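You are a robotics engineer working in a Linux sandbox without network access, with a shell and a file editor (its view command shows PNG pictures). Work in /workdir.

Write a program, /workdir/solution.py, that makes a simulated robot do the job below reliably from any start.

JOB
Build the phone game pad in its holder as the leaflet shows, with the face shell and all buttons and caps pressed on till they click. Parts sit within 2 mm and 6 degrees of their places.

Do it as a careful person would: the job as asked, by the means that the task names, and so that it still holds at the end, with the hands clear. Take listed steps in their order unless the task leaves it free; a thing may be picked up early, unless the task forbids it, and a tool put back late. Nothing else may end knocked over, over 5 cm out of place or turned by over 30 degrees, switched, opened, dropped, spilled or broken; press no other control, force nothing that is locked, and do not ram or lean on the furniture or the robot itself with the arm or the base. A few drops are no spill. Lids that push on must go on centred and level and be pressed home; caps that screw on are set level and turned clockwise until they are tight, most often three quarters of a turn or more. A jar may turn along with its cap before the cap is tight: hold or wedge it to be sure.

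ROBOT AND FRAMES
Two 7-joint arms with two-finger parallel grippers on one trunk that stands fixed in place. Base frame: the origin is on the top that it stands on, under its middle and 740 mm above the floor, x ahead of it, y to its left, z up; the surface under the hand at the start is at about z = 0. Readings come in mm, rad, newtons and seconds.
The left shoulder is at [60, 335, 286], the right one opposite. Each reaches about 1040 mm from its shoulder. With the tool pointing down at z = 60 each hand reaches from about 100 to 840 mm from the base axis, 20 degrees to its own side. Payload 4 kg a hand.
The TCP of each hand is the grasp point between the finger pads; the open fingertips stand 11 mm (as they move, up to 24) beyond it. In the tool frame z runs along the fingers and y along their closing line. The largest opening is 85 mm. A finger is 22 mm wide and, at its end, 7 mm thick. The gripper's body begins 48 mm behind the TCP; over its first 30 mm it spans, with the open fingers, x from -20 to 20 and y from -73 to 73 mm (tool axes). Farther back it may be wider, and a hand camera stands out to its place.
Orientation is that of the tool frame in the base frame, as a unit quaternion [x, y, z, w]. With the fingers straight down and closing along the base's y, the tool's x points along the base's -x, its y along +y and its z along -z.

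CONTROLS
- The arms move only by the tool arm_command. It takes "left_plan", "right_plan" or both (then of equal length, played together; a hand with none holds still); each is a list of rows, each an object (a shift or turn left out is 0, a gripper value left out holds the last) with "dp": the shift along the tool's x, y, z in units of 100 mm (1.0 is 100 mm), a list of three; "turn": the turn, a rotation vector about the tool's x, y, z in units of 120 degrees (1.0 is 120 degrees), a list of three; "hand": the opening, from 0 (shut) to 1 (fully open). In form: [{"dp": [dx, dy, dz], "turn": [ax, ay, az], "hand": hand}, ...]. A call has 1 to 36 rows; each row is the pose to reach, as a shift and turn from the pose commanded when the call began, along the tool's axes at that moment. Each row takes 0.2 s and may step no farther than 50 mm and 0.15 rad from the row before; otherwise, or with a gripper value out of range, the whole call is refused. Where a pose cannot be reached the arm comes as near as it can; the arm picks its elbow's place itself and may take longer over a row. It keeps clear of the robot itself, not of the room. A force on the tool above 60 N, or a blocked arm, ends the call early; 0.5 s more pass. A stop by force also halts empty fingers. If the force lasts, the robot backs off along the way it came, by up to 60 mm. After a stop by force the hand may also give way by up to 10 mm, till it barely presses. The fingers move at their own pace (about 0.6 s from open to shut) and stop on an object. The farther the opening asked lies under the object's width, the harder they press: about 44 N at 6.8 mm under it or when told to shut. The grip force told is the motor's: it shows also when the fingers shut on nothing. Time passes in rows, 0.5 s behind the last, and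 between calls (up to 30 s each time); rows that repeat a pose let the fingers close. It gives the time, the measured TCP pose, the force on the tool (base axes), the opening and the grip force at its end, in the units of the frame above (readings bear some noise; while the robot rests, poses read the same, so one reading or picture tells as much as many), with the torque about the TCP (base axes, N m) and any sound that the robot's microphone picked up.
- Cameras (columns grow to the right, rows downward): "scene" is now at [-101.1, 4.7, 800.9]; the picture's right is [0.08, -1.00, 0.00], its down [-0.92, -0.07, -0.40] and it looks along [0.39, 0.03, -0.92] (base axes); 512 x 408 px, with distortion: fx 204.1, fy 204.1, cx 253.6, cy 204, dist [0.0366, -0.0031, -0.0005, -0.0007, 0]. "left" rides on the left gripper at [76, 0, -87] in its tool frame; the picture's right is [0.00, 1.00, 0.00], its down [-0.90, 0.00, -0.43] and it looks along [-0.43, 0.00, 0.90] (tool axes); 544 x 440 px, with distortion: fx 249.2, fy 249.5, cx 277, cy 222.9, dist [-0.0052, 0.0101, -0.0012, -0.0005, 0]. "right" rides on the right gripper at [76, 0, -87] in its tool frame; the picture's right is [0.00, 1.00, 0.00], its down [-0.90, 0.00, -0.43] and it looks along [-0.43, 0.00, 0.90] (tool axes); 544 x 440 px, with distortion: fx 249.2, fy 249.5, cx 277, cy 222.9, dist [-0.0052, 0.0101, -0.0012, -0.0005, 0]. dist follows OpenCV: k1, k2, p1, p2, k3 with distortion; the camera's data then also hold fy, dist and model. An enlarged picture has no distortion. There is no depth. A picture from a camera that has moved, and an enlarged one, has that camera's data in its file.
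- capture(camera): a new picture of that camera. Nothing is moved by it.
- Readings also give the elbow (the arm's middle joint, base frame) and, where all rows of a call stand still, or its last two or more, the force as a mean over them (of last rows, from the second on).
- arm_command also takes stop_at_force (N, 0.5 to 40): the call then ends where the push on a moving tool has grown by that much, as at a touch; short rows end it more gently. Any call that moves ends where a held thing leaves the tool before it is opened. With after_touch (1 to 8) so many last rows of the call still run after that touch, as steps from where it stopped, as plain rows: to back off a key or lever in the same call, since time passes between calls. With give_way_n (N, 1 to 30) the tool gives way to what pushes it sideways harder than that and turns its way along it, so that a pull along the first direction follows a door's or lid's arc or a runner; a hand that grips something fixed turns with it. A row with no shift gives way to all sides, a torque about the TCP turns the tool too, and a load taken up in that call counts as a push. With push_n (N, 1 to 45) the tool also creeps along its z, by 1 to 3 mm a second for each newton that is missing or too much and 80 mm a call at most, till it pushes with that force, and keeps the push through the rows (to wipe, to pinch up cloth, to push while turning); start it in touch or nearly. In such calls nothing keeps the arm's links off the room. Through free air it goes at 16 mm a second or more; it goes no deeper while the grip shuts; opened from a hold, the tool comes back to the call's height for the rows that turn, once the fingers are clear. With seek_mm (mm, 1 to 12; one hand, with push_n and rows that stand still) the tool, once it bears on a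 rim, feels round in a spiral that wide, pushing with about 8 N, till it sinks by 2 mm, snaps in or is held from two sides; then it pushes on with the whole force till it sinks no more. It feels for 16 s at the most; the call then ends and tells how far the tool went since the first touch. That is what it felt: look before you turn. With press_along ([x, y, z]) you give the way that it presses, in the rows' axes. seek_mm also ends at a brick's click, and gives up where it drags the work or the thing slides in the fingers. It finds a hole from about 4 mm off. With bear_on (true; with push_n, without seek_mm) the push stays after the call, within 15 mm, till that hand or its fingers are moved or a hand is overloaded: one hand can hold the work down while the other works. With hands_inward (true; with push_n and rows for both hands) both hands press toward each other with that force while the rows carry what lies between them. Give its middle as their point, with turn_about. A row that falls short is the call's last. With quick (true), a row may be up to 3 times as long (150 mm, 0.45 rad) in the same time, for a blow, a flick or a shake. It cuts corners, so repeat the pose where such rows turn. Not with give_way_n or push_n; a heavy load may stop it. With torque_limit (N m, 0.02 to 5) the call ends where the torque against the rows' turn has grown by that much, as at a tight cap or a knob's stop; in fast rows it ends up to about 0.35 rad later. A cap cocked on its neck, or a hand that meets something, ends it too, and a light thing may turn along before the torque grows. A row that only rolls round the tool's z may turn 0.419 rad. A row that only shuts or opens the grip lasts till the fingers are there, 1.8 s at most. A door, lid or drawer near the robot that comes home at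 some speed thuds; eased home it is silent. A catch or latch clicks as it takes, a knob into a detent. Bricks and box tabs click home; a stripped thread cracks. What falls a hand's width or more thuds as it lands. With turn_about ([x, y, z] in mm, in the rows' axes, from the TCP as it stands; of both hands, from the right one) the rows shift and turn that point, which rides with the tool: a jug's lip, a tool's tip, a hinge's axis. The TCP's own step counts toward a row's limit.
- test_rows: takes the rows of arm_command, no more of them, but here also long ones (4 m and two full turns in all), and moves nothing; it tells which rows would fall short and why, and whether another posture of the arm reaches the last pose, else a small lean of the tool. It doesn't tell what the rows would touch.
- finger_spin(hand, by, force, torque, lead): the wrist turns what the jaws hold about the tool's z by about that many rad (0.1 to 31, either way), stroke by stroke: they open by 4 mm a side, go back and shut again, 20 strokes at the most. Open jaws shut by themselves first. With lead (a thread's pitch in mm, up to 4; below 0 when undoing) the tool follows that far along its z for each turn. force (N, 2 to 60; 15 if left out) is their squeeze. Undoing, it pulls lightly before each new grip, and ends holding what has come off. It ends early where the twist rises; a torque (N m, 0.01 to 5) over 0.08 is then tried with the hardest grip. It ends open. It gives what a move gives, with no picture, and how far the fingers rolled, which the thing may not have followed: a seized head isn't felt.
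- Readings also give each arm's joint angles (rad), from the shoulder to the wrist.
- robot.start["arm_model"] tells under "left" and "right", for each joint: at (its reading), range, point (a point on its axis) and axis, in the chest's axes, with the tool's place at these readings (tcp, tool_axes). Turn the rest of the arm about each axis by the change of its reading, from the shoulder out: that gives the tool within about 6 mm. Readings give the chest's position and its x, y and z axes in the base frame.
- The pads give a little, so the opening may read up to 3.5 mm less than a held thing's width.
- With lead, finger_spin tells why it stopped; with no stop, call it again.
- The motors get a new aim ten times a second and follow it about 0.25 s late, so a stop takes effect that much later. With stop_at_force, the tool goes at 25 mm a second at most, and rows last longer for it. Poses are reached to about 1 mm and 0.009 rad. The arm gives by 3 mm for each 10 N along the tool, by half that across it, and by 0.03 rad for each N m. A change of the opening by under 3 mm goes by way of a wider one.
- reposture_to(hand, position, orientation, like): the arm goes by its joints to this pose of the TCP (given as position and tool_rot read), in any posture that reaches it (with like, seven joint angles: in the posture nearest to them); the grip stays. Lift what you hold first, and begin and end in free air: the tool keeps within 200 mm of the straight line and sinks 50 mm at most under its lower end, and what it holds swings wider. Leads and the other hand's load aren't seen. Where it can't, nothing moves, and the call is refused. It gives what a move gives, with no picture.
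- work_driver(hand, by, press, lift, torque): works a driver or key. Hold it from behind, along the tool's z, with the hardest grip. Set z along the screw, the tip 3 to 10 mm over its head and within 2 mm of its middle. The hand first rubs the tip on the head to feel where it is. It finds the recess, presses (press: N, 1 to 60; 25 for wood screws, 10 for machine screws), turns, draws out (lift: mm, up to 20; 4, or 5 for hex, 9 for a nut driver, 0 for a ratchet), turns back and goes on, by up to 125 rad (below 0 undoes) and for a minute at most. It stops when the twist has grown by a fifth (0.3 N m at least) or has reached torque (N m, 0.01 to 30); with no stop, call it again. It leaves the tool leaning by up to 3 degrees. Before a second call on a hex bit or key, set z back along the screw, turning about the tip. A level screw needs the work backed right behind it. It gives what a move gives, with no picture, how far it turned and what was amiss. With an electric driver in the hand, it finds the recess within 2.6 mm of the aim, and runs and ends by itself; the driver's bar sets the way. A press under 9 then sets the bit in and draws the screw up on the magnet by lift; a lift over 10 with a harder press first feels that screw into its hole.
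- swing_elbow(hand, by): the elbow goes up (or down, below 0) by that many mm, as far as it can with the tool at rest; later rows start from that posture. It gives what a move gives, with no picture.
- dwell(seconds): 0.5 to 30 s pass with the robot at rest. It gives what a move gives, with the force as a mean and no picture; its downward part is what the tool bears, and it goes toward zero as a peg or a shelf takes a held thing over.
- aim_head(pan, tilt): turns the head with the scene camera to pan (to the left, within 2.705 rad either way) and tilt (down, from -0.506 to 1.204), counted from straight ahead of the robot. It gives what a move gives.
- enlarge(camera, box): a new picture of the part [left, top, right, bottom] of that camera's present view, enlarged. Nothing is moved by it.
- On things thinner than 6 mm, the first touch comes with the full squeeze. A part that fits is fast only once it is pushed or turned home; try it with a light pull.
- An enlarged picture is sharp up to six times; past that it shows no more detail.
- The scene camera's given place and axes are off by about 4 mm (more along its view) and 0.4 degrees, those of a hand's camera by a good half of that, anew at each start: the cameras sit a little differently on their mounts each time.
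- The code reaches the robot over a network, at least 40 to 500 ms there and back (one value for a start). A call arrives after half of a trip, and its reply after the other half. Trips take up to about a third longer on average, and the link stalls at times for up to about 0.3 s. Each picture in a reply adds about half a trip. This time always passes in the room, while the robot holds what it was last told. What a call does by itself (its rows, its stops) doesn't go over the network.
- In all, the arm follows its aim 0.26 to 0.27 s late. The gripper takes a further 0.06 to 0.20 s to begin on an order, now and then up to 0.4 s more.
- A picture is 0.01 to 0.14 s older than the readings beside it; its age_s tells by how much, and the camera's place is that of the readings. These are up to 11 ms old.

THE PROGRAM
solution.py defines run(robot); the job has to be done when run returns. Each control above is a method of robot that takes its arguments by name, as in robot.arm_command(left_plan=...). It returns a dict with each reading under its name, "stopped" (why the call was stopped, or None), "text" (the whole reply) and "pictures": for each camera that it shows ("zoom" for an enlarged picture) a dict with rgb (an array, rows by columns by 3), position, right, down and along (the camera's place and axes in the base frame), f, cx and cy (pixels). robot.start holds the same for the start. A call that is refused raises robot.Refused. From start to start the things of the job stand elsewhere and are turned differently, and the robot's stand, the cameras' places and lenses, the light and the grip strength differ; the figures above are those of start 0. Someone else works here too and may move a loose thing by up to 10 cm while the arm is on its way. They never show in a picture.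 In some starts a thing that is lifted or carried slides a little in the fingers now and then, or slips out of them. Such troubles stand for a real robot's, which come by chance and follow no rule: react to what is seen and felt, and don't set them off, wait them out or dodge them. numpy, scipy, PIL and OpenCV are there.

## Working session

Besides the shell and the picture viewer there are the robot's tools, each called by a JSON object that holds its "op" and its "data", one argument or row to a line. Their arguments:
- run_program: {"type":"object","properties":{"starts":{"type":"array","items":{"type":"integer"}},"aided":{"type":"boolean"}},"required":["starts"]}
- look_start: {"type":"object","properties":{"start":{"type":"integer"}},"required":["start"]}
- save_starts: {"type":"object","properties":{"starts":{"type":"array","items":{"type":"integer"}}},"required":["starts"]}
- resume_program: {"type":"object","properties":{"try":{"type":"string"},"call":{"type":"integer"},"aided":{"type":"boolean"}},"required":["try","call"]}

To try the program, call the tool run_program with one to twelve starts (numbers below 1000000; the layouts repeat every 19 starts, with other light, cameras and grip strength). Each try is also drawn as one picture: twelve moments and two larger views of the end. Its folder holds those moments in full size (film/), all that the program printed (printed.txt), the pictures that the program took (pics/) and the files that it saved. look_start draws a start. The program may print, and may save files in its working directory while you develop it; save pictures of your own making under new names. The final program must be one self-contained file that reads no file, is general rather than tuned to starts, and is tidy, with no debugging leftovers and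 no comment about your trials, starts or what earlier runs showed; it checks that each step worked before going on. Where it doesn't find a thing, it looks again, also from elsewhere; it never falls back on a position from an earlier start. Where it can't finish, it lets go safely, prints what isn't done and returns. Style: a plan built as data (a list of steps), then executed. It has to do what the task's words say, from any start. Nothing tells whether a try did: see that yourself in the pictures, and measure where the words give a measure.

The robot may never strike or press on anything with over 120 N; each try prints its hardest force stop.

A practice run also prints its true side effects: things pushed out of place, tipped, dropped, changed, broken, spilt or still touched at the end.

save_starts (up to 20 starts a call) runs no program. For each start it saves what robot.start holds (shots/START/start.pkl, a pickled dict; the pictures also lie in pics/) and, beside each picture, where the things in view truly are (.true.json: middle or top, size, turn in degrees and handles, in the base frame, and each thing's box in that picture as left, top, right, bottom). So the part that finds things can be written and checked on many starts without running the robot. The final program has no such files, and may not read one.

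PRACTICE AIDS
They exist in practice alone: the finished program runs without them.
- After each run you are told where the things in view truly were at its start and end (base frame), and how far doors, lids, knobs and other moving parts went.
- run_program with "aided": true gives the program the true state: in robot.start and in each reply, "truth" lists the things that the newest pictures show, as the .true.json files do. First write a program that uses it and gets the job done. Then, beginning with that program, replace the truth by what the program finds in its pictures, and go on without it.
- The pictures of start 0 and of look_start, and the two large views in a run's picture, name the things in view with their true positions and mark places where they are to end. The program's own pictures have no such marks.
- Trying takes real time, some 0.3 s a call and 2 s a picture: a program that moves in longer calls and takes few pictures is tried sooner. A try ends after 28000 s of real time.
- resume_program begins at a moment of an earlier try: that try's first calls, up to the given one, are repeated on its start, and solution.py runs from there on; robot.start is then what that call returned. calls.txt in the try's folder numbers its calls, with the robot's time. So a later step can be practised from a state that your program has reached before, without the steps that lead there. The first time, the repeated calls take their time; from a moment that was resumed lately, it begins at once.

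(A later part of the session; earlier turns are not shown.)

```bash
cd /workdir && cat src/c_vision.py
```

```text
# ---------------------------------------------------------------- seeing

class View:
    """An undistorted picture with its camera's pose."""

    def __init__(self, picture, correction=np.eye(4)):
        self.rgb = picture['rgb']
        self.told = np.eye(4)
        self.told[:3] = np.array([picture[k] for k in ('right', 'down', 'along', 'position')]).T
        self.camera = self.told @ correction
        self.f, self.centre = picture['f'], np.array([picture['cx'], picture['cy']])
        self.size = np.array(self.rgb.shape[1::-1])
        self.blockers = []

    @property
    def eye(self):
        return self.camera[:3, 3]

    def project(self, points):
        v = (points - self.eye) @ self.camera[:3, :3]
        return self.f * v[..., :2] / np.maximum(v[..., 2:], 1.0) + self.centre

    def shows(self, points, border=3):
        uv = self.project(points)
        seen = ((uv > border) & (uv < self.size - 1 - border)).all(-1)
        for solid in self.blockers:
            seen &= ~solid.hides(points, self.eye, 0.7)
        return seen

    def sample(self, uv, image):
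        uv = uv.astype(np.float32)
        return cv2.remap(image, uv[..., 0], uv[..., 1], cv2.INTER_LINEAR, borderMode=cv2.BORDER_REPLICATE)

    def smoothed(self, sigma):
        return cv2.GaussianBlur(self.rgb.astype(np.float32), (0, 0), sigma)

    def scale(self, point):
        """Pixels for each mm at this point."""
        return self.f / ((point - self.eye) @ self.camera[:3, 2])


def tints_of(rgb):
    log = np.log(np.float32(rgb) + 10)
    return np.stack([log[..., 1], log[..., 0] - log[..., 1], log[..., 2] - log[..., 1]], -1)


def likeness(tints, tint):
    """From 0 to 1: how well the tints match one, which glare may have made paler and brighter."""
    hue, seen = np.float32(tint[1:]) - NEUTRAL, tints[..., 1:] - NEUTRAL
    full = np.clip(seen @ hue / (hue @ hue + 1e-6), 0.45 if norm(hue) > 0.1 else 1.0, 1.3)
    off = norm(seen - full[..., None] * hue) / (0.045 + 0.12 * norm(hue))
    light = (tints[..., 0] - tint[0] - 0.5 * norm(hue) * np.maximum(1 - full, 0)) / (0.24 + 0.1 * norm(hue))
    return np.exp(-0.5 * (off ** 2 + light ** 2))


def visible_edges(view, shape, place):
    """The points and directions, in the shape's frame, of those edges that the view shows."""
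    edges = shape.edges
    eye = carry(inv(place), view.eye)
    ray = eye - edges[:, :3]
    one, other = ((side * ray).sum(1) > 0.06 * norm(ray) for side in (edges[:, 6:9], edges[:, 9:]))
    bend = (edges[:, 6:9] * edges[:, 9:]).sum(1)
    edges = edges[(one != other) | one & ((bend < 0.8) | (bend > 0.9999))]
    for solid in shape.solids:
        edges = edges[~solid.hides(edges[:, :3], eye)]
    edges = edges[view.shows(carry(place, edges[:, :3]))]
    return edges[:, :3], edges[:, 3:6]


def edge_maps(image):
    """For each of 16 directions a map, from 0 to 1, of the edges across it."""
    gx, gy = np.gradient(np.log(image + 15), axis=(0, 1))
    slopes = np.array([norm(gx * np.cos(a) + gy * np.sin(a)) for a in np.arange(16) * PI / 16])
    slopes = np.maximum(slopes - np.roll(slopes, 8, 0), 0)
    return [cv2.GaussianBlur((s / (s + 0.03)).astype(np.float32), (0, 0), 0.9) for s in slopes]


def map_for(along):
    """Which of the edge maps show edges that run in these directions."""
    return np.round((np.arctan2(along[:, 1], along[:, 0]) + PI / 2) * 16 / PI).astype(int) % 16


def search(view, shape, guess, reach, turn):
    """The upright pose, within this reach and turn of the guess, at which the edges match best."""
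    scale = view.scale(guess[:3, 3])
    grain = max(reach / 22, 0.3, 0.8 / scale)
    steps = int(reach / grain)
    half = int((shape.radius + 1.2 * shape.height) / grain) + steps + 4
    level = guess[2, 3] + shape.height
    axis = np.arange(-half, half + 1) * grain
    xs, ys = np.meshgrid(guess[0, 3] + axis, guess[1, 3] + axis, indexing='ij')
    uv = view.project(np.dstack([xs, ys, np.full_like(xs, level)]))
    maps = edge_maps(view.sample(uv, view.smoothed(max(0.6, 0.6 * grain * scale))))
    turn = min(turn, shape.period / 2)
    best = (guess, 0.0)
    for yaw in np.linspace(-turn, turn, 2 * int(np.ceil(turn * shape.radius / grain / 2)) + 1):
        place = guess @ pose(yaw=yaw)
        points, along = visible_edges(view, shape, place)
        if len(points) < len(shape.edges) / 8:
            continue
        ray, along = carry(place, points) - view.eye, along @ place[:3, :3].T
        flat = view.eye + ray * (level - view.eye[2]) / ray[:, 2:]
        cells = np.round((flat[:, :2] - guess[:2, 3]) / grain).astype(int) + half - steps
        cells = np.clip(cells, 0, 2 * (half - steps))
        total = sum(maps[b][i:i + 2 * steps + 1, j:j + 2 * steps + 1] for b, (i, j) in zip(map_for(along), cells))
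        i, j = np.unravel_index(total.argmax(), total.shape)
        if total[i, j] / len(points) > best[1]:
            best = (pose((i - steps) * grain, (j - steps) * grain) @ place, total[i, j] / len(points))
    return best


def edge_offsets(view, shape, place, reach):
    """Looks for the shape's edges in the picture, up to reach to either side of each.

    Gives the edges' points, their normals in the picture, the pixels found and a weight for each.
    """
    points, along = visible_edges(view, shape, place)
    if len(points) < 8:
        raise Trouble('the %s is out of view' % shape.name)
    uv = view.project(carry(place, points))
    tangent = view.project(carry(place, points + 0.3 * along)) - uv
    normal = tangent[:, ::-1] * [1, -1] / norm(tangent)[:, None]
    span = max(reach * view.scale(place[:3, 3]), 1.5)
    s = np.arange(-np.ceil(span) - 2, np.ceil(span) + 2.1, 0.5)
    image = view.smoothed(max(0.8, span / 7))
    across = uv[:, None] + s[:, None] * normal[:, None]
    profile = np.mean([view.sample(across + k * tangent[:, None], image) for k in (-1, 0, 1)], 0)
    slope = norm(profile[:, 2:] - profile[:, :-2])
    slope /= norm(profile.mean(1))[:, None] + 20
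    s = s[1:-1]
    peak = (slope[:, 1:-1] >= slope[:, :-2]) & (slope[:, 1:-1] > slope[:, 2:])
    k = (peak * slope[:, 1:-1] * np.exp(-(s[1:-1] / span) ** 2)).argmax(1) + 1
    before, top, after = (slope[np.arange(len(k)), k + d] for d in (-1, 0, 1))
    offset = s[k] + np.clip(0.25 * (before - after) / (before - 2 * top + after - 1e-9), -0.5, 0.5)
    weight = top ** 2 / (top ** 2 + 0.012 ** 2) * peak.any(1)
    return points, normal, uv + offset[:, None] * normal, weight


def solve(misfit, weight, spread, tolerance):
    """Robust least squares for small changes; spread is how large each change may be expected."""
    x = np.zeros(len(spread))
    now = misfit(x)
    slope = np.array([(misfit(d * 1e-3) - now) * 1e3 for d in np.diag(spread)]).T
    for _ in range(6):
        w = weight / (1 + ((now + slope @ x) / tolerance) ** 2) / tolerance ** 2
        x = -np.linalg.solve(slope.T @ (slope * w[:, None]) + np.eye(len(x)), slope.T @ (w * now))
    return x * spread


UPRIGHT = (3, 3, 0, 0, 0, 0.1)
FREE = (3, 3, 3, 0.1, 0.1, 0.1)


def fit(views, shape, place, spread=UPRIGHT, reaches=(1.2, 0.8, 0.5, 0.4), tolerance=0.35):
    """Fits the shape's pose to pictures; also gives the share of its edges found within the tolerance."""
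    def misfit(x):
        return np.concatenate([((view.project(carry(place @ twist(x), points)) - found) * normal).sum(1) / scale
                               for view, scale, (points, normal, found, _) in zip(views, scales, edges)])

    spread = np.array(spread) * [1, 1, 1, 1, 1, shape.period > 0]
    scales = [view.scale(place[:3, 3]) for view in views]
    for reach in reaches:
        edges = [edge_offsets(view, shape, place, reach) for view in views]
        weight = np.concatenate([e[3] for e in edges])
        change = solve(misfit, weight, spread, reach / 2)
        share = np.mean(weight * (np.abs(misfit(change)) < max(tolerance, 1.0 / min(scales))))
        place = place @ twist(change)
    return place, share


def recognise(view, shape, guess, reach, turn):
    """The pose of a shape that lies near the guess, or turned by half, and the share of its edges found.

    The right way round, its even spots look even and its marks are yellow.
    """
    found = []
    for half in (0, PI) if shape.period > PI else (0,):
        place, share = fit([view], shape, search(view, shape, guess @ pose(yaw=half), reach, turn)[0])
        greys = [view.sample(view.project(carry(place, points))[None], view.smoothed(1)).sum(-1) for points in shape.even]
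        marks = [tints_of(view.sample(view.project(carry(place, points))[None], view.rgb)) for _, points in shape.patches[1:]]
        doubt = 0.03 * half / PI + 3 * sum(grey.std() / grey.mean() for grey in greys) + sum(m[..., 2].mean() for m in marks)
        found.append((share - doubt, place, share))
    log('recognise', shape.name, [round(f[0], 2) for f in found])  #D
    return max(found, key=lambda f: f[0])[1:]


def calibrate(views, shape, place, freedom, doubt=0.1):
    """The correction of a camera's mount and the shape's pose, from views of a fixed thing.

    Also gives, for each view, the share of the edges that then lie where they should.
    """
    def best_fit(view):
        guesses = (search(view, shape, place @ pose(z=z), 25, 0.06)[0] for z in range(-12, 13, 3))
        return max((fit([view], shape, guess, FREE, (2, 2, 1.2, 0.8, 0.5)) for guess in guesses), key=lambda f: f[1])[0]

    def misfits(x):
        for view, (points, normal, found, _) in zip(views, edges):
            view.camera = view.told @ correction @ twist(x[:6])
            seen = view.project(carry(place @ twist(x[6:]), points))
            yield ((seen - found) * normal).sum(1) / view.scale(place[:3, 3])

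    correction, spread = np.eye(4), np.r_[4, 4, 6, 0.007, 0.007, 0.007, freedom]
    edges = [edge_offsets(view, shape, best_fit(view), 0.5) for view in views]
    for tolerance, reach in ((5, 0), (1, 0), (0.4, 0), (0.4, 1.2), (0.3, 0.8), (0.2, 0.5)):
        if reach:
            edges = [edge_offsets(view, shape, place, reach) for view in views]
        weights = [e[3] for e in edges]
        trusted = min(1, (tolerance / doubt) ** 2) * np.concatenate(weights)
        change = solve(lambda x: np.concatenate(list(misfits(x))), trusted, spread, tolerance)
        shares = [np.mean(weight * (np.abs(misfit) < 0.4)) for weight, misfit in zip(weights, misfits(change))]
        correction, place = correction @ twist(change[:6]), place @ twist(change[6:])
    return correction, place, np.array(shares)


def odds_of(view, shape, mat, point, known):
    """For each tint of the shape, a map of the log odds that a pixel shows it and not the surroundings.

    A colour belongs to the surroundings if the picture, without the known things, has more of it than
    the shape could account for. The odds are 0 where a known thing has the shape's colours.
    """
    def cells(tints):
        return tuple(np.clip((tints - [2.3, -2, -2]) / [0.1, 0.025, 0.025], 0, [33, 159, 159]).round().astype(int).T)

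    def density(tints, blur):
        counts = np.zeros((34, 160, 160), np.float32)
        np.add.at(counts, cells(tints), 1 / len(tints))
        return ndimage.gaussian_filter(counts, blur)

    def lit(tint):
        shade, full, mirror = grid(np.linspace(-1.1, 0.3, 15), np.linspace(0.35, 1.45, 30), np.linspace(0, 1, 5)).reshape(-1, 3).T
        hue = NEUTRAL + np.outer(full, tint[1:] - NEUTRAL) - np.outer(mirror * (1 if tint is SILVER else -0.5 * np.minimum(shade, 0)), NEUTRAL)
        return density(mat + np.c_[tint[0] + shade, hue], 1.2 + 2 * norm(tint[1:] - NEUTRAL))

    tints = tints_of(view.smoothed(1)).reshape(-1, 3)
    rest = tints[known.ravel() == 0]
    own = 2 * (shape.size * view.scale(point)) ** 2 / len(rest) / (2 * PI) ** 1.5
    usual = np.maximum(density(rest[::5], 1) - own * (not shape.large), 1e-5)
    if shape.large:
        usual = np.minimum(usual, 1e-4)
    usual += 0.3 * density(mat + np.outer(np.linspace(-1.2, 0.4, 17), [1, 0, 0]), 1)
    seen = cells(tints)
    odds = {tint: np.clip(np.log(lit(tint)[seen] / usual[seen] + 1e-9), -2, 2).reshape(known.shape)
            for tint in {piece.tint for piece in shape.pieces}}
    for plane in odds.values():
        alike = np.bincount(known[plane > 0], minlength=256) > 0.3 * np.bincount(known.ravel(), minlength=256)
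        plane[(known > 0) & alike[known] & (plane > 0)] = 0
    return odds


def painted(view, solids):
    """A map that shows solids, given with their numbers, from the lowest to the highest."""
    numbers = np.zeros(view.rgb.shape[:2], np.uint8)
    for number, solid in sorted(solids, key=lambda s: s[1].bounds[1][2]):
        cv2.fillConvexPoly(numbers, cv2.convexHull(np.int32(view.project(solid.corners).clip(-9999, 9999))), number)
    return numbers


def gather(views, shape, point, reach, solids):
    """The places, within reach of a point and outside the solids, where the views' odds agree best."""
    axis = np.arange(-reach, reach + 1, 2.0)
    cells = grid(point[0] + axis, point[1] + axis, np.arange(1, 56, 2.0))
    flat = cells.reshape(len(axis), -1, 3)
    odds = np.array([view.shows(flat) * view.sample(view.project(flat), np.max(list(view.odds.values()), 0)) for view in views])
    odds = (np.where(odds == 0, 0.7, odds).min(0).clip(0) * ((odds != 0).sum(0) > 1)).reshape(cells.shape[:3])
    for solid in solids:
        low, high = bounds_of(solid.corners, 1)
        near = ((cells > low) & (cells < high)).all(-1) & (odds > 0)
        odds[near] *= solid.distance(cells[near]) > 1
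    odds = ndimage.gaussian_filter(odds, np.array([1, 1, 0]) * shape.radius / 7 + 1)
    peaks = (odds > max(0.1, odds.max() / 3)) & (odds == ndimage.maximum_filter(odds, int(shape.size) + 2))
    log('gather', np.sort(odds[peaks])[::-1][:4], odds.max())  #D
    return cells[peaks][np.argsort(-odds[peaks])[:3]]


class Matcher:
    """Rates poses of a shape round a point by the colours and edges that a view shows there."""

    def __init__(self, view, shape, point, reach):
        self.view, self.shape = view, shape
        grain = max(0.5, shape.size / 25, 1 / view.scale(point))
        self.zoom, self.steps = grain * view.scale(point), int(1.6 * reach / grain)
        self.half, self.middle = int(1.4 * shape.size / grain) + 2, view.project(point)
        axis = np.arange(-self.half - self.steps, self.half + self.steps + 1)
        uv = self.middle + self.zoom * grid(axis, axis)
        maps = edge_maps(view.sample(uv, view.smoothed(0.5 * self.zoom)))
        for piece in shape.pieces:
            odds = view.sample(uv, cv2.GaussianBlur(view.odds[piece.tint], (0, 0), 0.7 * self.zoom))
            maps.append(np.minimum(odds, 4 * shape.area / grain ** 2 / ((odds > 0).sum() + 1)))
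        self.windows = sliding_window_view(np.array(maps), [2 * self.steps + 1] * 2, (1, 2))

    def rate(self, place, shifts):
        """The ratings of a pose, moved by each of the shifts."""
        view, shape = self.view, self.shape.tumbled
        points, along = visible_edges(view, shape, place)
        along = view.project(carry(place, points + along)) - view.project(carry(place, points))
        kinds, weights = map_for(along), np.full(len(points), 1 / (len(points) + 10))
        eye = carry(inv(place), view.eye)
        for k, piece in enumerate(shape.pieces):
            area = piece.faces[:, 3:] @ eye / norm(eye)
            seen = (area > 0) & view.shows(carry(place, piece.faces[:, :3]))
            for other in shape.pieces:
                if other is not piece:
                    seen[seen] = ~other.hides(piece.faces[seen, :3], eye, 0)
            points, kinds = np.r_[points, piece.faces[seen, :3]], np.r_[kinds, np.full(seen.sum(), 16 + k)]
            weights = np.r_[weights, 0.2 * area[seen] / shape.area]
        cells = np.round((view.project(carry(place, points)) - self.middle) / self.zoom).astype(int) + self.half
        ratings = np.tensordot(np.float32(weights), self.windows[kinds, *np.clip(cells, 0, 2 * self.half).T], 1)
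        middle = carry(place, shape.middle)
        moves = (view.project(middle + shifts) - view.project(middle)) / self.zoom + self.steps
        return view.sample(moves[None, :, ::-1], ratings)[0]


def bevel_shows(views, shape, place):
    """Whether the upper end of a plain part that stands at this pose has a bevel round it."""
    def contrast(view, inset):
        points = edge[:, :3] - inset * edge[:, 6:9]
        uv, ahead = (view.project(carry(place, points + k * edge[:, 3:6])) for k in (0, 0.3))
        normal = (ahead - uv)[:, ::-1] * [1, -1] / norm(ahead - uv)[:, None]
        a, b = view.sample(np.array([uv - 0.6 * normal, uv + 0.6 * normal]), view.smoothed(0.7))
        return np.sqrt(norm(a - b) / (norm(a + b) / 2 + 20)).mean()

    edge = rim(shape.body.outline, shape.height, 1, gap=0.5)
    outer, inner = (max(np.mean([contrast(view, inset) for view in views]) for inset in insets)
                    for insets in ((0, 0.15), (1, 1.25, 1.5, 1.75)))
    log('bevel', (inner / outer) ** 2)  #D
    return inner > 0.62 * outer


def sidedness(view, shape, place):
    """How much a view speaks for a pose, by the stripe on the battery's top or the countersink in a rubber's underside."""
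    eye = carry(inv(place), view.eye)
    facing = eye[2] / norm(eye)
    if shape is BATTERY and facing > 0.2:
        tint, points = shape.patches[1]
        return 0.05 * view.sample(view.project(carry(place, points))[None], view.odds[tint]).mean()
    if shape is RUBBER and abs(facing) > 0.3:
        rings = np.array([spots(circle(radius), shape.height * (facing > 0)) for radius in np.linspace(3.5, 4.5, 9)])
        greys = np.log(view.sample(view.project(carry(place, rings)), view.smoothed(0.8)) + 10)
        return np.sign(facing) * max(0.08 - np.median(norm(greys[4:] - greys[:-4]).max(0)), -0.06)
    return 0.0


def attitude(views, shape, point, ground, seats):
    """The pose of a shape that lies anyhow near a point, and a rating of how well the views bear it out.

    It cannot reach into the solids of the ground, and it may well stand in one of the seats.
    """
    def best_shift(place, shifts):
        ratings = np.mean([matcher.rate(place, shifts) for matcher in matchers], 0)
        place = pose(*shifts[ratings.argmax()]) @ place
        return ratings.max() + 0.1 * min(0, clearance(carry(place, shape.points), ground, 0) + 2), place

    def turned(place, turn):
        return place @ pose(*shape.middle) @ turn @ pose(*-shape.middle)

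    def climbed(rating, place):
        for angle in np.array([0.4, 0.3, 0.2, 0.12]) / (1 + 2 * shape.large):
            turns = [twist([0, 0, 0, *axis]) for axis in angle * np.r_[np.eye(3), -np.eye(3)]]
            rating, place = max([(rating, place)] + [best_shift(turned(place, turn), shifts / 2) for turn in turns], key=first)
        return rating, place

    def refined(place):
        try:
            place, share = fit(views, shape.tumbled, place, (3, 3, 3, 0.2, 0.2, 0.2), reaches, 0.2)
        except Trouble:
            return -1, place
        return (share + best_shift(place, np.zeros((1, 3)))[0]) / 2, place

    reach = 4 + (0.6 if shape.large else 0.3) * shape.size
    reaches = (5, 4, 3, 2, 2, 1.2, 0.8, 0.5) if shape.large else (2, 1.5, 1, 0.7, 0.5, 0.3)
    matchers = [Matcher(view, shape, point, reach) for view in views]
    axis = np.linspace(-reach, reach, 37 if shape.large else 23)
    shifts = grid(axis, axis, axis[np.abs(axis) < 22]).reshape(-1, 3)
    turns = np.arange(0, (shape.period or 0.1) - 0.01, PI / 4 if shape is CROSS else PI / 2)
    lies = [lean(tilt) @ pose(yaw=turn) for tilt in np.radians([55, 90, 130]) for turn in turns]
    lies = [(lie, yaw) for lie in lies for yaw in np.arange(20) * PI / 10] * (not shape.large)
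    lies += [(lie, yaw) for lie in (np.eye(4), DOWN)[:2 - shape.large] for yaw in np.arange(0, shape.period or 0.1, 3.5 / shape.radius)]
    found = sorted((best_shift(pose(*point, yaw) @ lie @ pose(*-shape.middle), shifts) for lie, yaw in lies), key=first)
    found = sorted((climbed(*f) for f in found[-12:]), key=first)
    guesses = [place for _, place in found[-7:]] + [seat for seat in seats if norm(carry(seat, shape.middle) - point) < 9]
    rating, place = max(map(refined, guesses), key=first)
    flips = [pose(yaw=PI)] + [lean(PI), DOWN] * (not shape.large)
    rivals = [(rating, place)] + [refined(turned(place, flip)) for flip in flips]
    log('attitude', np.array([found[-1][0]] + [r[0] for r in rivals]))  #D
    rating, place = max(rivals, key=lambda r: r[0] + sum(sidedness(view, shape, r[1]) for view in views))
    if shape.plain and abs(place[2, 2]) > 0.94:
        x, y, z = carry(place, shape.middle) - shape.middle
        place = pose(x, y, z * (z > 3), yaw_of(place))
        if shape.period and bevel_shows(views, shape, place):
            place = place @ shape.overturn
    return place, rating


AHEAD, BEHIND, ASIDE = 800, 60, 900
CELL_X, CELL_Y = np.mgrid[AHEAD:-BEHIND:-2, ASIDE:-ASIDE:-2] - 0.5


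class Overhead(View):
    """Pictures taken from one place, joined into a view straight down with a pixel for each mm of table.

    Its maps have a cell for each 2 mm; free marks the cells in which the table is in plain sight.
    """

    def __init__(self, views, hiding):
        x, y, z = views[0].eye
        rgb = np.zeros((AHEAD + BEHIND, 2 * ASIDE, 3), np.uint8)
        super().__init__({'rgb': rgb, 'right': (0, -1, 0), 'down': (-1, 0, 0), 'along': (0, 0, -1),
                          'position': (x, y, z), 'f': z, 'cx': ASIDE - y, 'cy': AHEAD - x})
        shown = np.zeros(rgb.shape[:2], bool)
        for view in views:
            lens = np.array([[view.f, 0, view.centre[0]], [0, view.f, view.centre[1]], [0, 0, 1]])
            mapping = lens @ view.camera[:3, :3].T @ [[0, -1, AHEAD - x], [-1, 0, ASIDE - y], [0, 0, -z]]
            source = np.dstack([view.rgb, np.pad(np.full(view.size[::-1] - 4, 255, np.uint8), 2)])
            flat = cv2.warpPerspective(source, mapping, rgb.shape[1::-1], flags=cv2.INTER_LINEAR | cv2.WARP_INVERSE_MAP)
            inside = flat[..., 3] == 255
            rgb[inside] = flat[inside, :3]
            shown |= inside
        self.tints = tints_of(cv2.resize(rgb, None, fx=0.5, fy=0.5, interpolation=cv2.INTER_AREA))
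        self.free = shown[::2, ::2] & shown[1::2, 1::2]
        self.cover(hiding, 6)
        self.plain = None

    def silhouette(self, solids, margin):
        mask = np.zeros(self.free.shape, np.uint8)
        for solid in solids:
            if solid.bounds[0][2] < self.eye[2] - 30:
                corners = np.minimum(solid.corners, [np.inf, np.inf, self.eye[2] - 30])
                cv2.fillConvexPoly(mask, cv2.convexHull(np.int32(self.project(corners) / 2)), 1)
        return cv2.dilate(mask, np.ones((margin + 1, margin + 1))) > 0

    def cover(self, solids, margin):
        self.free &= ~self.silhouette(solids, margin)

    def level(self, sure):
        """Takes the mat's colour and shading out of the tints; most of the sure cells show the mat."""
        usual = np.median(self.tints[self.free & sure], 0)
        off = cv2.blur(self.tints, (3, 3)) - usual
        self.plain = self.free & (norm(off[..., 1:]) < 0.055) & (np.abs(off[..., 0]) < 0.7)
        weight = np.float32(ndimage.binary_erosion(self.plain, iterations=2))[..., None]
        total = cv2.GaussianBlur(np.dstack([off * weight, weight]), (0, 0), 14)
        self.tints = self.tints - usual - total[..., :3] / (total[..., 3:] + 1e-3)

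    def colour_match(self, shape, place):
        """How well the picture has the shape's colours at this pose."""
        matches = []
        for tint, points in shape.patches:
            uv = (self.project(carry(place, points))[None] - 0.5) / 2
            matches.append(np.median(likeness(self.sample(uv, self.tints), tint)))
        return np.mean(matches)

    def blobs(self, shape, count):
        """Up to count places on the table at which the picture has the shape's main colour."""
        tint, points = shape.patches[0]
        alike = cv2.GaussianBlur(np.float32(likeness(self.tints, tint) * self.free), (0, 0), shape.radius / 6 + 0.5)
        peaks = np.argwhere((alike > 0.12) & (alike == ndimage.maximum_filter(alike, int(shape.radius) + 2)))
        cells = sorted(map(tuple, peaks), key=lambda c: -alike[c])[:count]
        rays = [np.array([CELL_X[cell], CELL_Y[cell], 0]) - self.eye for cell in cells]
        return [self.eye + ray * (1 - (shape.rest + points[0, 2]) / self.eye[2]) for ray in rays]

    def sightings(self, shape, count):
        """Up to count poses at which the shape may stand, each with a score from 0 to 1."""
        found = []
        for x, y, _ in self.blobs(shape, count):
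            place, edges = search(self, shape, pose(x, y, shape.rest), 4 + 0.4 * shape.radius, PI)
            turns = (0, PI) if shape.period > PI and len(shape.patches) > 1 else (0,)
            colour, turn = max((self.colour_match(shape, place @ pose(yaw=t)), t) for t in turns)
            found.append((edges * np.sqrt(colour), place @ pose(yaw=turn)))
        return found
```

```bash
cd /workdir && cat src/d_robot.py src/e_table.py
```

```text
# ---------------------------------------------------------------- the robot

WIDEST = 85.0
PATIENCE = 3000.0                 # the seconds after which the job is given up
MAST = [Prism(circle(52), 0, 70), box(-60, 62, -33, 33, 0, 135), rod((0, 0, 130), (-210, 0, 750), 24)]


def fingertip(width):
    """How far the fingertips stand beyond the TCP at this opening."""
    return min(23.8, np.sqrt(58.5 ** 2 - (width / 2 - 5) ** 2) - 34.2)


def skin(solid, gap):
    """Points all over the surface of a solid that is much like a box."""
    points = grid(*[np.linspace(a, b, int(np.ceil((b - a) / gap)) + 1) for a, b in zip(*solid.bounds)]).reshape(-1, 3)
    return np.unique(np.r_[points[np.abs(solid.distance(points)) < 0.01], solid.corners].round(3), axis=0)


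Hand = namedtuple('Hand', 'solids fingers body')


@lru_cache(None)
def hand_model(width):
    """The hand at an opening, in the tool's frame: its solids, and points on fingers and body."""
    tip, half = fingertip(width), width / 2
    knuckle = 58 + 15 * width / WIDEST
    fingers = [box(-11, 11, y, y + 7.3, tip - 36, tip) for y in (half, -half - 7.3)]
    fingers += [box(-7.5, 7.5, y, y + 6.4, tip - 36, tip - 5.6) for y in (half + 7.3, -half - 13.7)]
    links = [box(-14, 14, y, y + 24, -48, tip - 34) for y in (half, -half - 24)]
    body = [box(-20, 20, -knuckle, knuckle, -78, -42), Prism(rounded(102, 102, 30), -145, -78)]
    camera = [box(40, 92, -56, 56, -108, -74), box(36, 92, -25, 25, -150, -108)]
    return Hand(fingers + links + body, np.vstack([skin(s, 3.8) for s in fingers]),
                np.vstack([skin(s, 14) for s in links + body + camera]))


class Arm:
    """One arm with its hand and camera: what it can reach, and its moves."""

    def __init__(self, rig, side):
        self.rig, self.side = rig, side
        start = rig.robot.start
        model, chest = start['arm_model'][side], np.array(start['chest position'])
        self.zero, self.limits = np.array(model['at']), np.array(model['range'])
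        self.pivots, self.axes = model['point'] + chest, model['axis'] / norm(model['axis'])[:, None]
        self.flange = np.eye(4)
        self.flange[:3] = np.c_[np.transpose(model['tool_axes']), model['tcp'] + chest]
        self.base = self.pivots[0, :2]
        self.outward = np.sign(self.base[1])
        self.lens = View(start['pictures'][side])
        self.mount = inv(self.tool) @ self.lens.told       # the camera's pose in the tool's frame
        self.correction = np.eye(4)       # of the camera's place on its mount
        self.offset = np.eye(4)           # between the camera's told place and the tool's readings
        self.aim = self.tool              # the pose last commanded
        self.holder = None                # where this arm has the holder
        self.mat = None                   # the mat's colour in its camera
        self.parked = self.joints

    def read(self, name):
        return np.array(self.rig.readings[self.side + '_' + name], float)

    @property
    def tool(self):
        place = np.eye(4)
        place[:3] = np.c_[Rotation.from_quat(self.read('tool_rot')).as_matrix(), self.read('position')]
        return place

    @property
    def joints(self):
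        return self.read('joint angles')

    @property
    def width(self):
        return float(np.clip(self.read('grip_width'), 0, WIDEST))

    def forward(self, joints):
        """The tool's pose, and the joints' pivots and axes, in a posture."""
        place, pivots, axes = np.eye(4), [], []
        for pivot, axis, angle in zip(self.pivots, self.axes, joints - self.zero):
            pivots.append(carry(place, pivot))
            axes.append(place[:3, :3] @ axis)
            turn = twist([0, 0, 0, *axis * angle])
            turn[:3, 3] = pivot - carry(turn, pivot)
            place = place @ turn
        return place @ self.flange, np.array(pivots), np.array(axes)

    def may_reach(self, target):
        """Whether the wrist would be neither too near the shoulder nor too far from it."""
        return 235 < norm(carry(target, [0, 0, -310]) - [*self.base, self.pivots[1, 2]]) < 725

    def bearing(self, point):
        """The direction in which a point lies from the arm's base."""
        return np.arctan2(point[1] - self.base[1], point[0] - self.base[0])

    def posture(self, target):
        """The joint angles that reach a pose with the elbow up, or None."""
        if not self.may_reach(target):
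            return None
        bearing = self.bearing(carry(target, [0, 0, -310]))
        sense = -self.outward
        joints = np.array([sense * bearing, 0.4, 0, 1.9, 0, 0.9, sense * wrap(yaw_of(target) - bearing)])
        for _ in range(25):
            tool, pivots, axes = self.forward(joints)
            error = np.r_[(target - tool)[:3, 3] / 300, untwist(target @ inv(tool))[3:], -joints[2]]
            if np.abs(error).max() < 3e-4:
                if np.cos(joints[4]) < 0:
                    joints[4:] = joints[4] + PI, -joints[5], joints[6] + PI
                joints[4:] = wrap(joints[4:])
                inside = (joints > self.limits[:, 0] + 0.02) & (joints < self.limits[:, 1] - 0.02)
                return joints if inside.all() and abs(joints[6]) < 2.9 else None
            slope = np.r_[np.cross(axes, tool[:3, 3] - pivots).T / 300, axes.T, np.eye(7)[2:3]]
            change = np.linalg.solve(slope.T @ slope + 1e-5 * np.eye(7), slope.T @ error)
            joints += change / max(1, np.abs(change).max() / 0.5)
        return None

    def bones(self, joints):
        """The tool's pose, and the ends of the links: base, shoulder, elbow, wrist and hand."""
        tool, pivots, _ = self.forward(joints)
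        ends = [[*self.base, 0], [*self.base, pivots[1, 2]], pivots[3], pivots[5], carry(tool, [0, 0, -175])]
        return tool, np.array(ends)

    def solids(self, joints):
        """The links from the base on, and the hand, in a posture."""
        tool, ends = self.bones(joints)
        links = [rod(a, b, radius, 0.9 * radius) for a, b, radius in zip(ends, ends[1:], (47, 56, 52, 47))]
        return links + [s.at(tool) for s in hand_model(round(self.width)).solids]

    def command(self, name, **arguments):
        try:
            return self.rig.call(name, **arguments)
        finally:
            self.aim = self.tool

    def send(self, poses, width=None, **options):
        """Runs one call through the poses; tells why it ended early, if it did."""
        back = inv(self.aim)
        rows = [{'dp': (v[:3] / 100).tolist(), 'turn': (v[3:] / np.radians(120)).tolist()}
                for v in (untwist(back @ p) for p in poses)]
        if width is not None:
            rows[0]['hand'] = float(np.clip(width / WIDEST, 0, 1))
        reply = self.command('arm_command', **{self.side + '_plan': rows}, **options)
        if any('out of reach' in key for key in reply):
            raise Trouble('the %s arm falls short' % self.side)
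        if not reply['stopped'] and 'push_n' not in options:
            self.aim = between(poses[-1], self.tool, 0.3)
        return reply['stopped']

    def way(self, target, step):
        """The poses on the straight way to a target."""
        change = untwist(inv(self.aim) @ target)
        count = int(np.clip(np.ceil(max(norm(change[:3]) / step, norm(change[3:]) / 0.1)), 1, 36))
        return [between(self.aim, target, (k + 1) / count) for k in range(count)]

    def move(self, target, step=20, width=None):
        stopped = self.send(self.way(target, step), width)
        if stopped:
            raise Trouble('the %s arm stopped: %s' % (self.side, stopped))

    def settle(self, target, within=0.4):
        """Moves to a pose and corrects the level error that is left."""
        for _ in range(4):
            self.move(target)
            if apart(self.tool, target) < within:
                break

    def feel(self, target, force, step=3):
        """Moves toward a pose till the push has grown by the force; tells whether it has."""
        return bool(self.send(self.way(target, step), stop_at_force=force))

    def seek(self):
        """Feels round for the place at which the held thing sinks in."""
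        self.send([self.aim] * 2, push_n=10, seek_mm=3)

    def open_to(self, width):
        self.send([self.aim], width)

    def swing(self, joints, target):
        """Goes by the joints to a posture and its pose, in stages if the robot refuses it at one go."""
        try:
            reply = self.command('reposture_to', hand=self.side, position=target[:3, 3].tolist(), like=joints.tolist(),
                                 orientation=Rotation.from_matrix(target[:3, :3]).as_quat().tolist())
        except Refusal:
            halfway = (self.joints + joints) / 2
            log('refused', self.joints, joints)  #D
            if np.abs(joints - halfway).max() < 0.15:
                raise
            self.swing(halfway, self.forward(halfway)[0])
            return self.swing(joints, target)
        if reply['stopped']:
            raise Trouble('the %s arm stopped: %s' % (self.side, reply['stopped']))

    def sight(self, tool):
        """The view that the camera would have with the tool at a pose."""
        view = copy(self.lens)
        view.camera = tool @ self.mount
        view.blockers = [s.at(tool) for s in hand_model(round(self.width)).solids]
        return view

    def look(self, points):
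        """An enlarged picture of these points."""
        sight = self.sight(self.tool)
        view = View(self.rig.enlarge(self.side, sight, points))
        view.camera = self.offset @ view.told @ self.correction
        view.blockers = sight.blockers
        RECORD.append((self.side, self.tool, self.width, cv2.imencode('.jpg', view.rgb, [1, 95, cv2.IMWRITE_JPEG_SAMPLING_FACTOR, cv2.IMWRITE_JPEG_SAMPLING_FACTOR_444])[1], view.told, view.camera, view.f, view.centre))  #D
        return view


KEYS = {'truth', 'left_mean force', 'right_mean force'}  #D


class Rig:
    """The whole robot, with its newest readings."""

    def __init__(self, robot):
        self.robot, self.readings = robot, dict(robot.start)
        self.arms = [Arm(self, 'left'), Arm(self, 'right')]
        self.sounds = []
        self.deadline = robot.start['clock'] + PATIENCE
        KEYS.update(robot.start)  #D

    def call(self, name, **arguments):
        if self.readings['clock'] > self.deadline:
            raise Overdue('the job takes too long')
        try:
            reply = getattr(self.robot, name)(**arguments)
        except self.robot.Refused as refusal:
            raise Refusal('%s was refused: %s' % (name, refusal))
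        self.readings.update(reply)
        self.sounds += re.findall('snap|pop', str(reply.get('heard', '')))
        self.calls = getattr(self, 'calls', 0) + 1  #D
        news = {k: reply[k] for k in set(reply) - KEYS if not any(w in k for w in ('joints allow', 'times; it has', 'stopped (', 'stopped in row', 'taken'))}  #D
        if news:  #D
            log('>>', news)  #D
        if reply['stopped'] and 'as much as was asked' not in reply['stopped']:  #D
            log('>> stopped', reply['stopped'][:250])  #D
        if 'left the tool' in (reply['stopped'] or ''):
            raise Slip('the part slipped out of the fingers')
        return reply

    def other(self, arm):
        return self.arms[arm is self.arms[0]]

    def enlarge(self, camera, view, points):
        """The enlarged picture of that part of a camera's view in which the points lie."""
        uv = np.clip(view.project(points), 0, view.size)
        zoom = np.clip(((uv.max(0) - uv.min(0) + 12) / view.size).max(), 1 / 6, 1)
        half = view.size * zoom / 2
        middle = np.clip((uv.min(0) + uv.max(0)) / 2, half, view.size - half)
        frame = [int(round(v)) for v in (*middle - half, *middle + half)]
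        return self.call('enlarge', camera=camera, box=frame)['pictures']['zoom']


# ---------------------------------------------------------------- the table

@dataclass(eq=False)
class Thing:
    shape: Shape
    place: np.ndarray
    astray: bool = False          # it has toppled, lies on something or is hemmed in
    doubtful: bool = False        # it may have toppled, and has to be looked at from several sides

    @property
    def body(self):
        return self.shape.body.at(self.place)

    @property
    def middle(self):
        return carry(self.place, self.shape.middle)

    def solids(self, finely):
        shape = self.shape
        solids = shape.floor + shape.solids if finely else [shape.body] + [s for s in shape.solids if s.high > shape.height]
        return [solid.at(self.place) for solid in solids]

    def overlaps(self, other):
        """Whether the two could not both lie where they are thought to."""
        def intrudes(a, b):
            middle = carry(inv(b.place), a.place[:3, 3]) * [1, 1, 0] + [0, 0, 1]
            return b.shape.body.distance(middle) < a.shape.spans[0].width / 2 - 1
        twins = self.shape is other.shape and apart(self.place, other.place) < 15
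        return twins or intrudes(self, other) or intrudes(other, self)


def largest(marks):
    """The largest connected run or patch of the marks."""
    labels, count = ndimage.label(marks)
    if not count:
        raise Trouble('the head camera does not show the work place')
    return labels == np.bincount(labels[marks]).argmax()


def footprints(solids, margin):
    """The cells of the table that lie under these solids or within the margin."""
    mask = np.zeros(CELL_X.shape, np.uint8)
    for solid in solids:
        cells = ((ASIDE, AHEAD) - solid.corners[:, 1::-1]) / 2
        cv2.fillConvexPoly(mask, cv2.convexHull(np.int32(cells)), 1)
    return cv2.dilate(mask, np.ones((margin + 1, margin + 1))) > 0


class Table:
    """What is known of the work place, at first from a view of the head camera."""

    def __init__(self, view):
        self.mat = self.find_mat(view)
        back, left = CELL_X[self.mat].max(), CELL_Y[self.mat].max()
        walls = [box(back + 15, 2000, -2000, 2000, 0, 2000), box(-2000, 2000, left + 15, 2000, 0, 2000)]
        self.tall = MAST + walls + [self.find_leaflet(view)]
        self.holder = self.find_holder(view)
        self.rests = {}           # for the shapes that come on a stand, its solids
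        self.loose = []
        self.built = {}           # for each step done, its part's pose in the holder's frame
        self.checked = set()      # the steps whose parts are known to sit as they should
        self.mistaken = []        # sightings that a closer look did not bear out
        self.traces = {}          # for each shape of which a part may have toppled, where that was last seen
        self.unseen = self.mat.copy()

    @staticmethod
    def find_mat(view):
        near = (CELL_X > 0) & (CELL_X < 650)
        view.level(near & (CELL_X < 450) & (np.abs(CELL_Y) < 350))
        across = (view.plain & near).sum(0) > 0.25 * (view.free & near).sum(0) + 3
        across = largest(ndimage.binary_closing(ndimage.binary_opening(across, iterations=5), iterations=15))
        along = largest(view.plain[:, across].sum(1) > 0.15 * view.free[:, across].sum(1))
        return along[:, None] & across

    def find_leaflet(self, view):
        """A solid round the leaflet, which leans back from its foot."""
        paper = np.pad(view.tints[..., 0] > 0.2, ((1, 0), (0, 0)), constant_values=True)
        paper = ndimage.binary_fill_holes(paper)[1:] & self.mat & (CELL_X > 350)
        paper = ndimage.maximum_filter(largest(ndimage.minimum_filter(paper, 41)), 41)
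        cells = np.c_[CELL_X[paper], CELL_Y[paper]]
        left, right = (cells[(cells @ (-1, side)).argmax()] for side in (0.5, -0.5))
        (dx, dy), half = left - right, norm(left - right) / 2 + 3
        upright = pose(*(left + right) / 2, 0, np.arctan2(-dx, dy)) @ twist([0, 0, 0, PI / 2, 0, 0])
        return Prism(np.array([(-3, 0), (195, 0), (195, 270), (125, 270)]), -half, half).at(upright)

    @staticmethod
    def find_holder(view):
        """The holder's pose; its side for the thumb sticks faces the robot."""
        score, place = max(view.sightings(HOLDER, 3), key=lambda s: s[0], default=(0, None))
        if score < 0.3:
            raise Trouble('the holder is not seen')
        return pose(*place[:2, 3], 0, wrap(yaw_of(place) + PI / 2, PI) - PI / 2)

    @property
    def stands(self):
        return sum(self.rests.values(), [])

    @property
    def ground(self):
        return [box(-2000, 2000, -2000, 2000, -100, 0), HOLDER.body.at(self.holder)]

    @property
    def cover(self):
        """The face shell, once it is on; it hides what lies in its holes."""
        return [FACE.floor[0].at(self.holder @ place) for step, place in self.built.items() if step.shape is FACE]

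    def fixed(self, finely=False):
        pad = [s for step, place in self.built.items() for s in Thing(step.shape, self.holder @ place).solids(finely)]
        return self.tall + pad + [s.at(self.holder) for s in [HOLDER.body] + HOLDER.solids]

    def solids(self, but=None):
        """All solids but those of one thing; if that is astray, they follow the shapes closely."""
        finely = but is not None and but.astray
        loose = [s for thing in self.loose if thing is not but for s in thing.solids(finely and thing.shape.large)]
        return self.fixed(finely) + self.stands + loose

    def seat(self, step):
        """A step's seat in the holder's frame."""
        return next((place for done, place in self.built.items() if done.shape is step.onto), np.eye(4)) @ step.seat

    def pending(self):
        return [step for step in PLAN if step not in self.built]

    def open_seats(self):
        """The poses of the seats in the face shell that are still open, once it is on."""
        return [self.holder @ self.seat(step) for step in self.pending() if self.cover]

    def undone(self):
        return [step for step in PLAN if step not in self.checked]

    def has(self, thing):
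        """Whether a part of this shape is known to be there already."""
        known = self.loose + [Thing(step.shape, self.holder @ place) for step, place in self.built.items()]
        return any(other.shape is thing.shape and norm(other.middle - thing.middle) < 5 for other in known)

    def seats(self, thing, step):
        """Whether a thing lies in a step's seat, though maybe not pressed home."""
        off = inv(self.holder @ self.seat(step)) @ thing.place
        turn = wrap(yaw_of(off), thing.shape.period) if thing.shape.period else 0
        return (thing.shape is step.shape and norm(off[:2, 3]) < 1.6 and abs(turn) < 0.1
                and abs(off[2, 3]) < 1.5 + 3 * (step.press > 0) and tilt_of(off) < 0.01 + 1.5 / thing.shape.radius)

    def shake(self):
        """Counts the parts that lie open and loose on the pad as not checked."""
        self.checked -= {*takewhile(lambda step: not (step.press or step.shape.large), reversed(self.built))}

    def missing(self):
        return Counter(step.shape for step in self.pending()) - Counter(thing.shape for thing in self.loose)

    def distractions(self):
        """The known solids that could be taken for a lost part, numbered from 1, and with 0 those that may hide them."""
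        pad = [Thing(step.shape, self.holder @ place) for step, place in self.built.items()]
        solids = [thing.body for thing in self.loose + [thing for thing in pad if not thing.shape.large]]
        solids += MAST[:2] + self.tall[-1:] + self.stands + [wall.at(self.holder) for wall in HOLDER.solids]
        return [*enumerate(solids, 1)] + [(0, s.at(thing.place)) for thing in pad if thing.shape.large for s in thing.shape.floor]

    def thing_at(self, shape, place):
        """The thing for a pose that was found from several sides."""
        lowest, middle = carry(place, shape.points)[:, 2].min(), carry(place, shape.middle)
        on_stand = shape.rest and abs(lowest - shape.rest) < 3 and clearance(middle[None], self.rests.get(shape, []), 12) < 12
        on_mat = lowest < (1.5 if clearance(middle[None], self.stands, shape.radius) < shape.radius else 3.5)
        if tilt_of(place) < (0.05 if shape.large else 0.35) and (on_mat or on_stand):
            return Thing(shape, pose(*middle[:2], shape.rest if on_stand else 0, yaw_of(place)))
        return Thing(shape, pose(z=-lowest if on_mat and lowest < 2 else 0) @ place, astray=True)

    def find_parts(self, view):
        """Adds those of the missing parts that the view shows, the large ones and those on stands first."""
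        view.free &= self.mat
        view.cover(self.fixed(), 2)
        if view.free.sum() < 500:
            return
        self.unseen &= ~ndimage.binary_erosion(view.free, iterations=5)
        view.level(view.free)
        for early in (True, False):
            view.cover([thing.body for thing in self.loose] + ([] if early else self.stands), 4)
            found = [(score, Thing(shape, place, doubtful=shape in self.traces))
                     for shape, count in self.missing().items() if (shape.large or shape.rest > 0) == early
                     for score, place in view.sightings(shape, count + 5)]
            for score, thing in sorted(found, key=lambda f: -f[0]):
                known = self.loose + [t for t in self.mistaken if t.shape is thing.shape]
                if score > 0.4 and self.missing()[thing.shape] and not any(thing.overlaps(t) for t in known):
                    self.loose.append(thing)
            self.note_stands()

    def note_stands(self):
        """The board comes on two ribs and the rubbers on two rails; these stay when the parts are taken."""
        board, rubbers = ([t.place for t in self.loose if t.shape is s and t.place[2, 3] == s.rest] for s in (BOARD, RUBBER))
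        for place in board:
            ribs = [box(x - 3, x + 3, -23, 23, -8, 0) for x in (-36, 36)]
            self.rests[BOARD] = [s.at(place) for s in [box(-65, 65, -25, 25, -11, -8)] + ribs]
        if len(rubbers) == 2 and apart(*rubbers) < 90:
            middle, (dx, dy) = (rubbers[0] + rubbers[1])[:2, 3] / 2, (rubbers[0] - rubbers[1])[:2, 3]
            rails = [box(-53, 53, y - 3, y + 3, 3, 11) for y in (-10, 10)]
            self.rests[RUBBER] = [s.at(pose(*middle, 0, np.arctan2(dy, dx))) for s in [box(-56, 56, -18, 18, 0, 3)] + rails]
```

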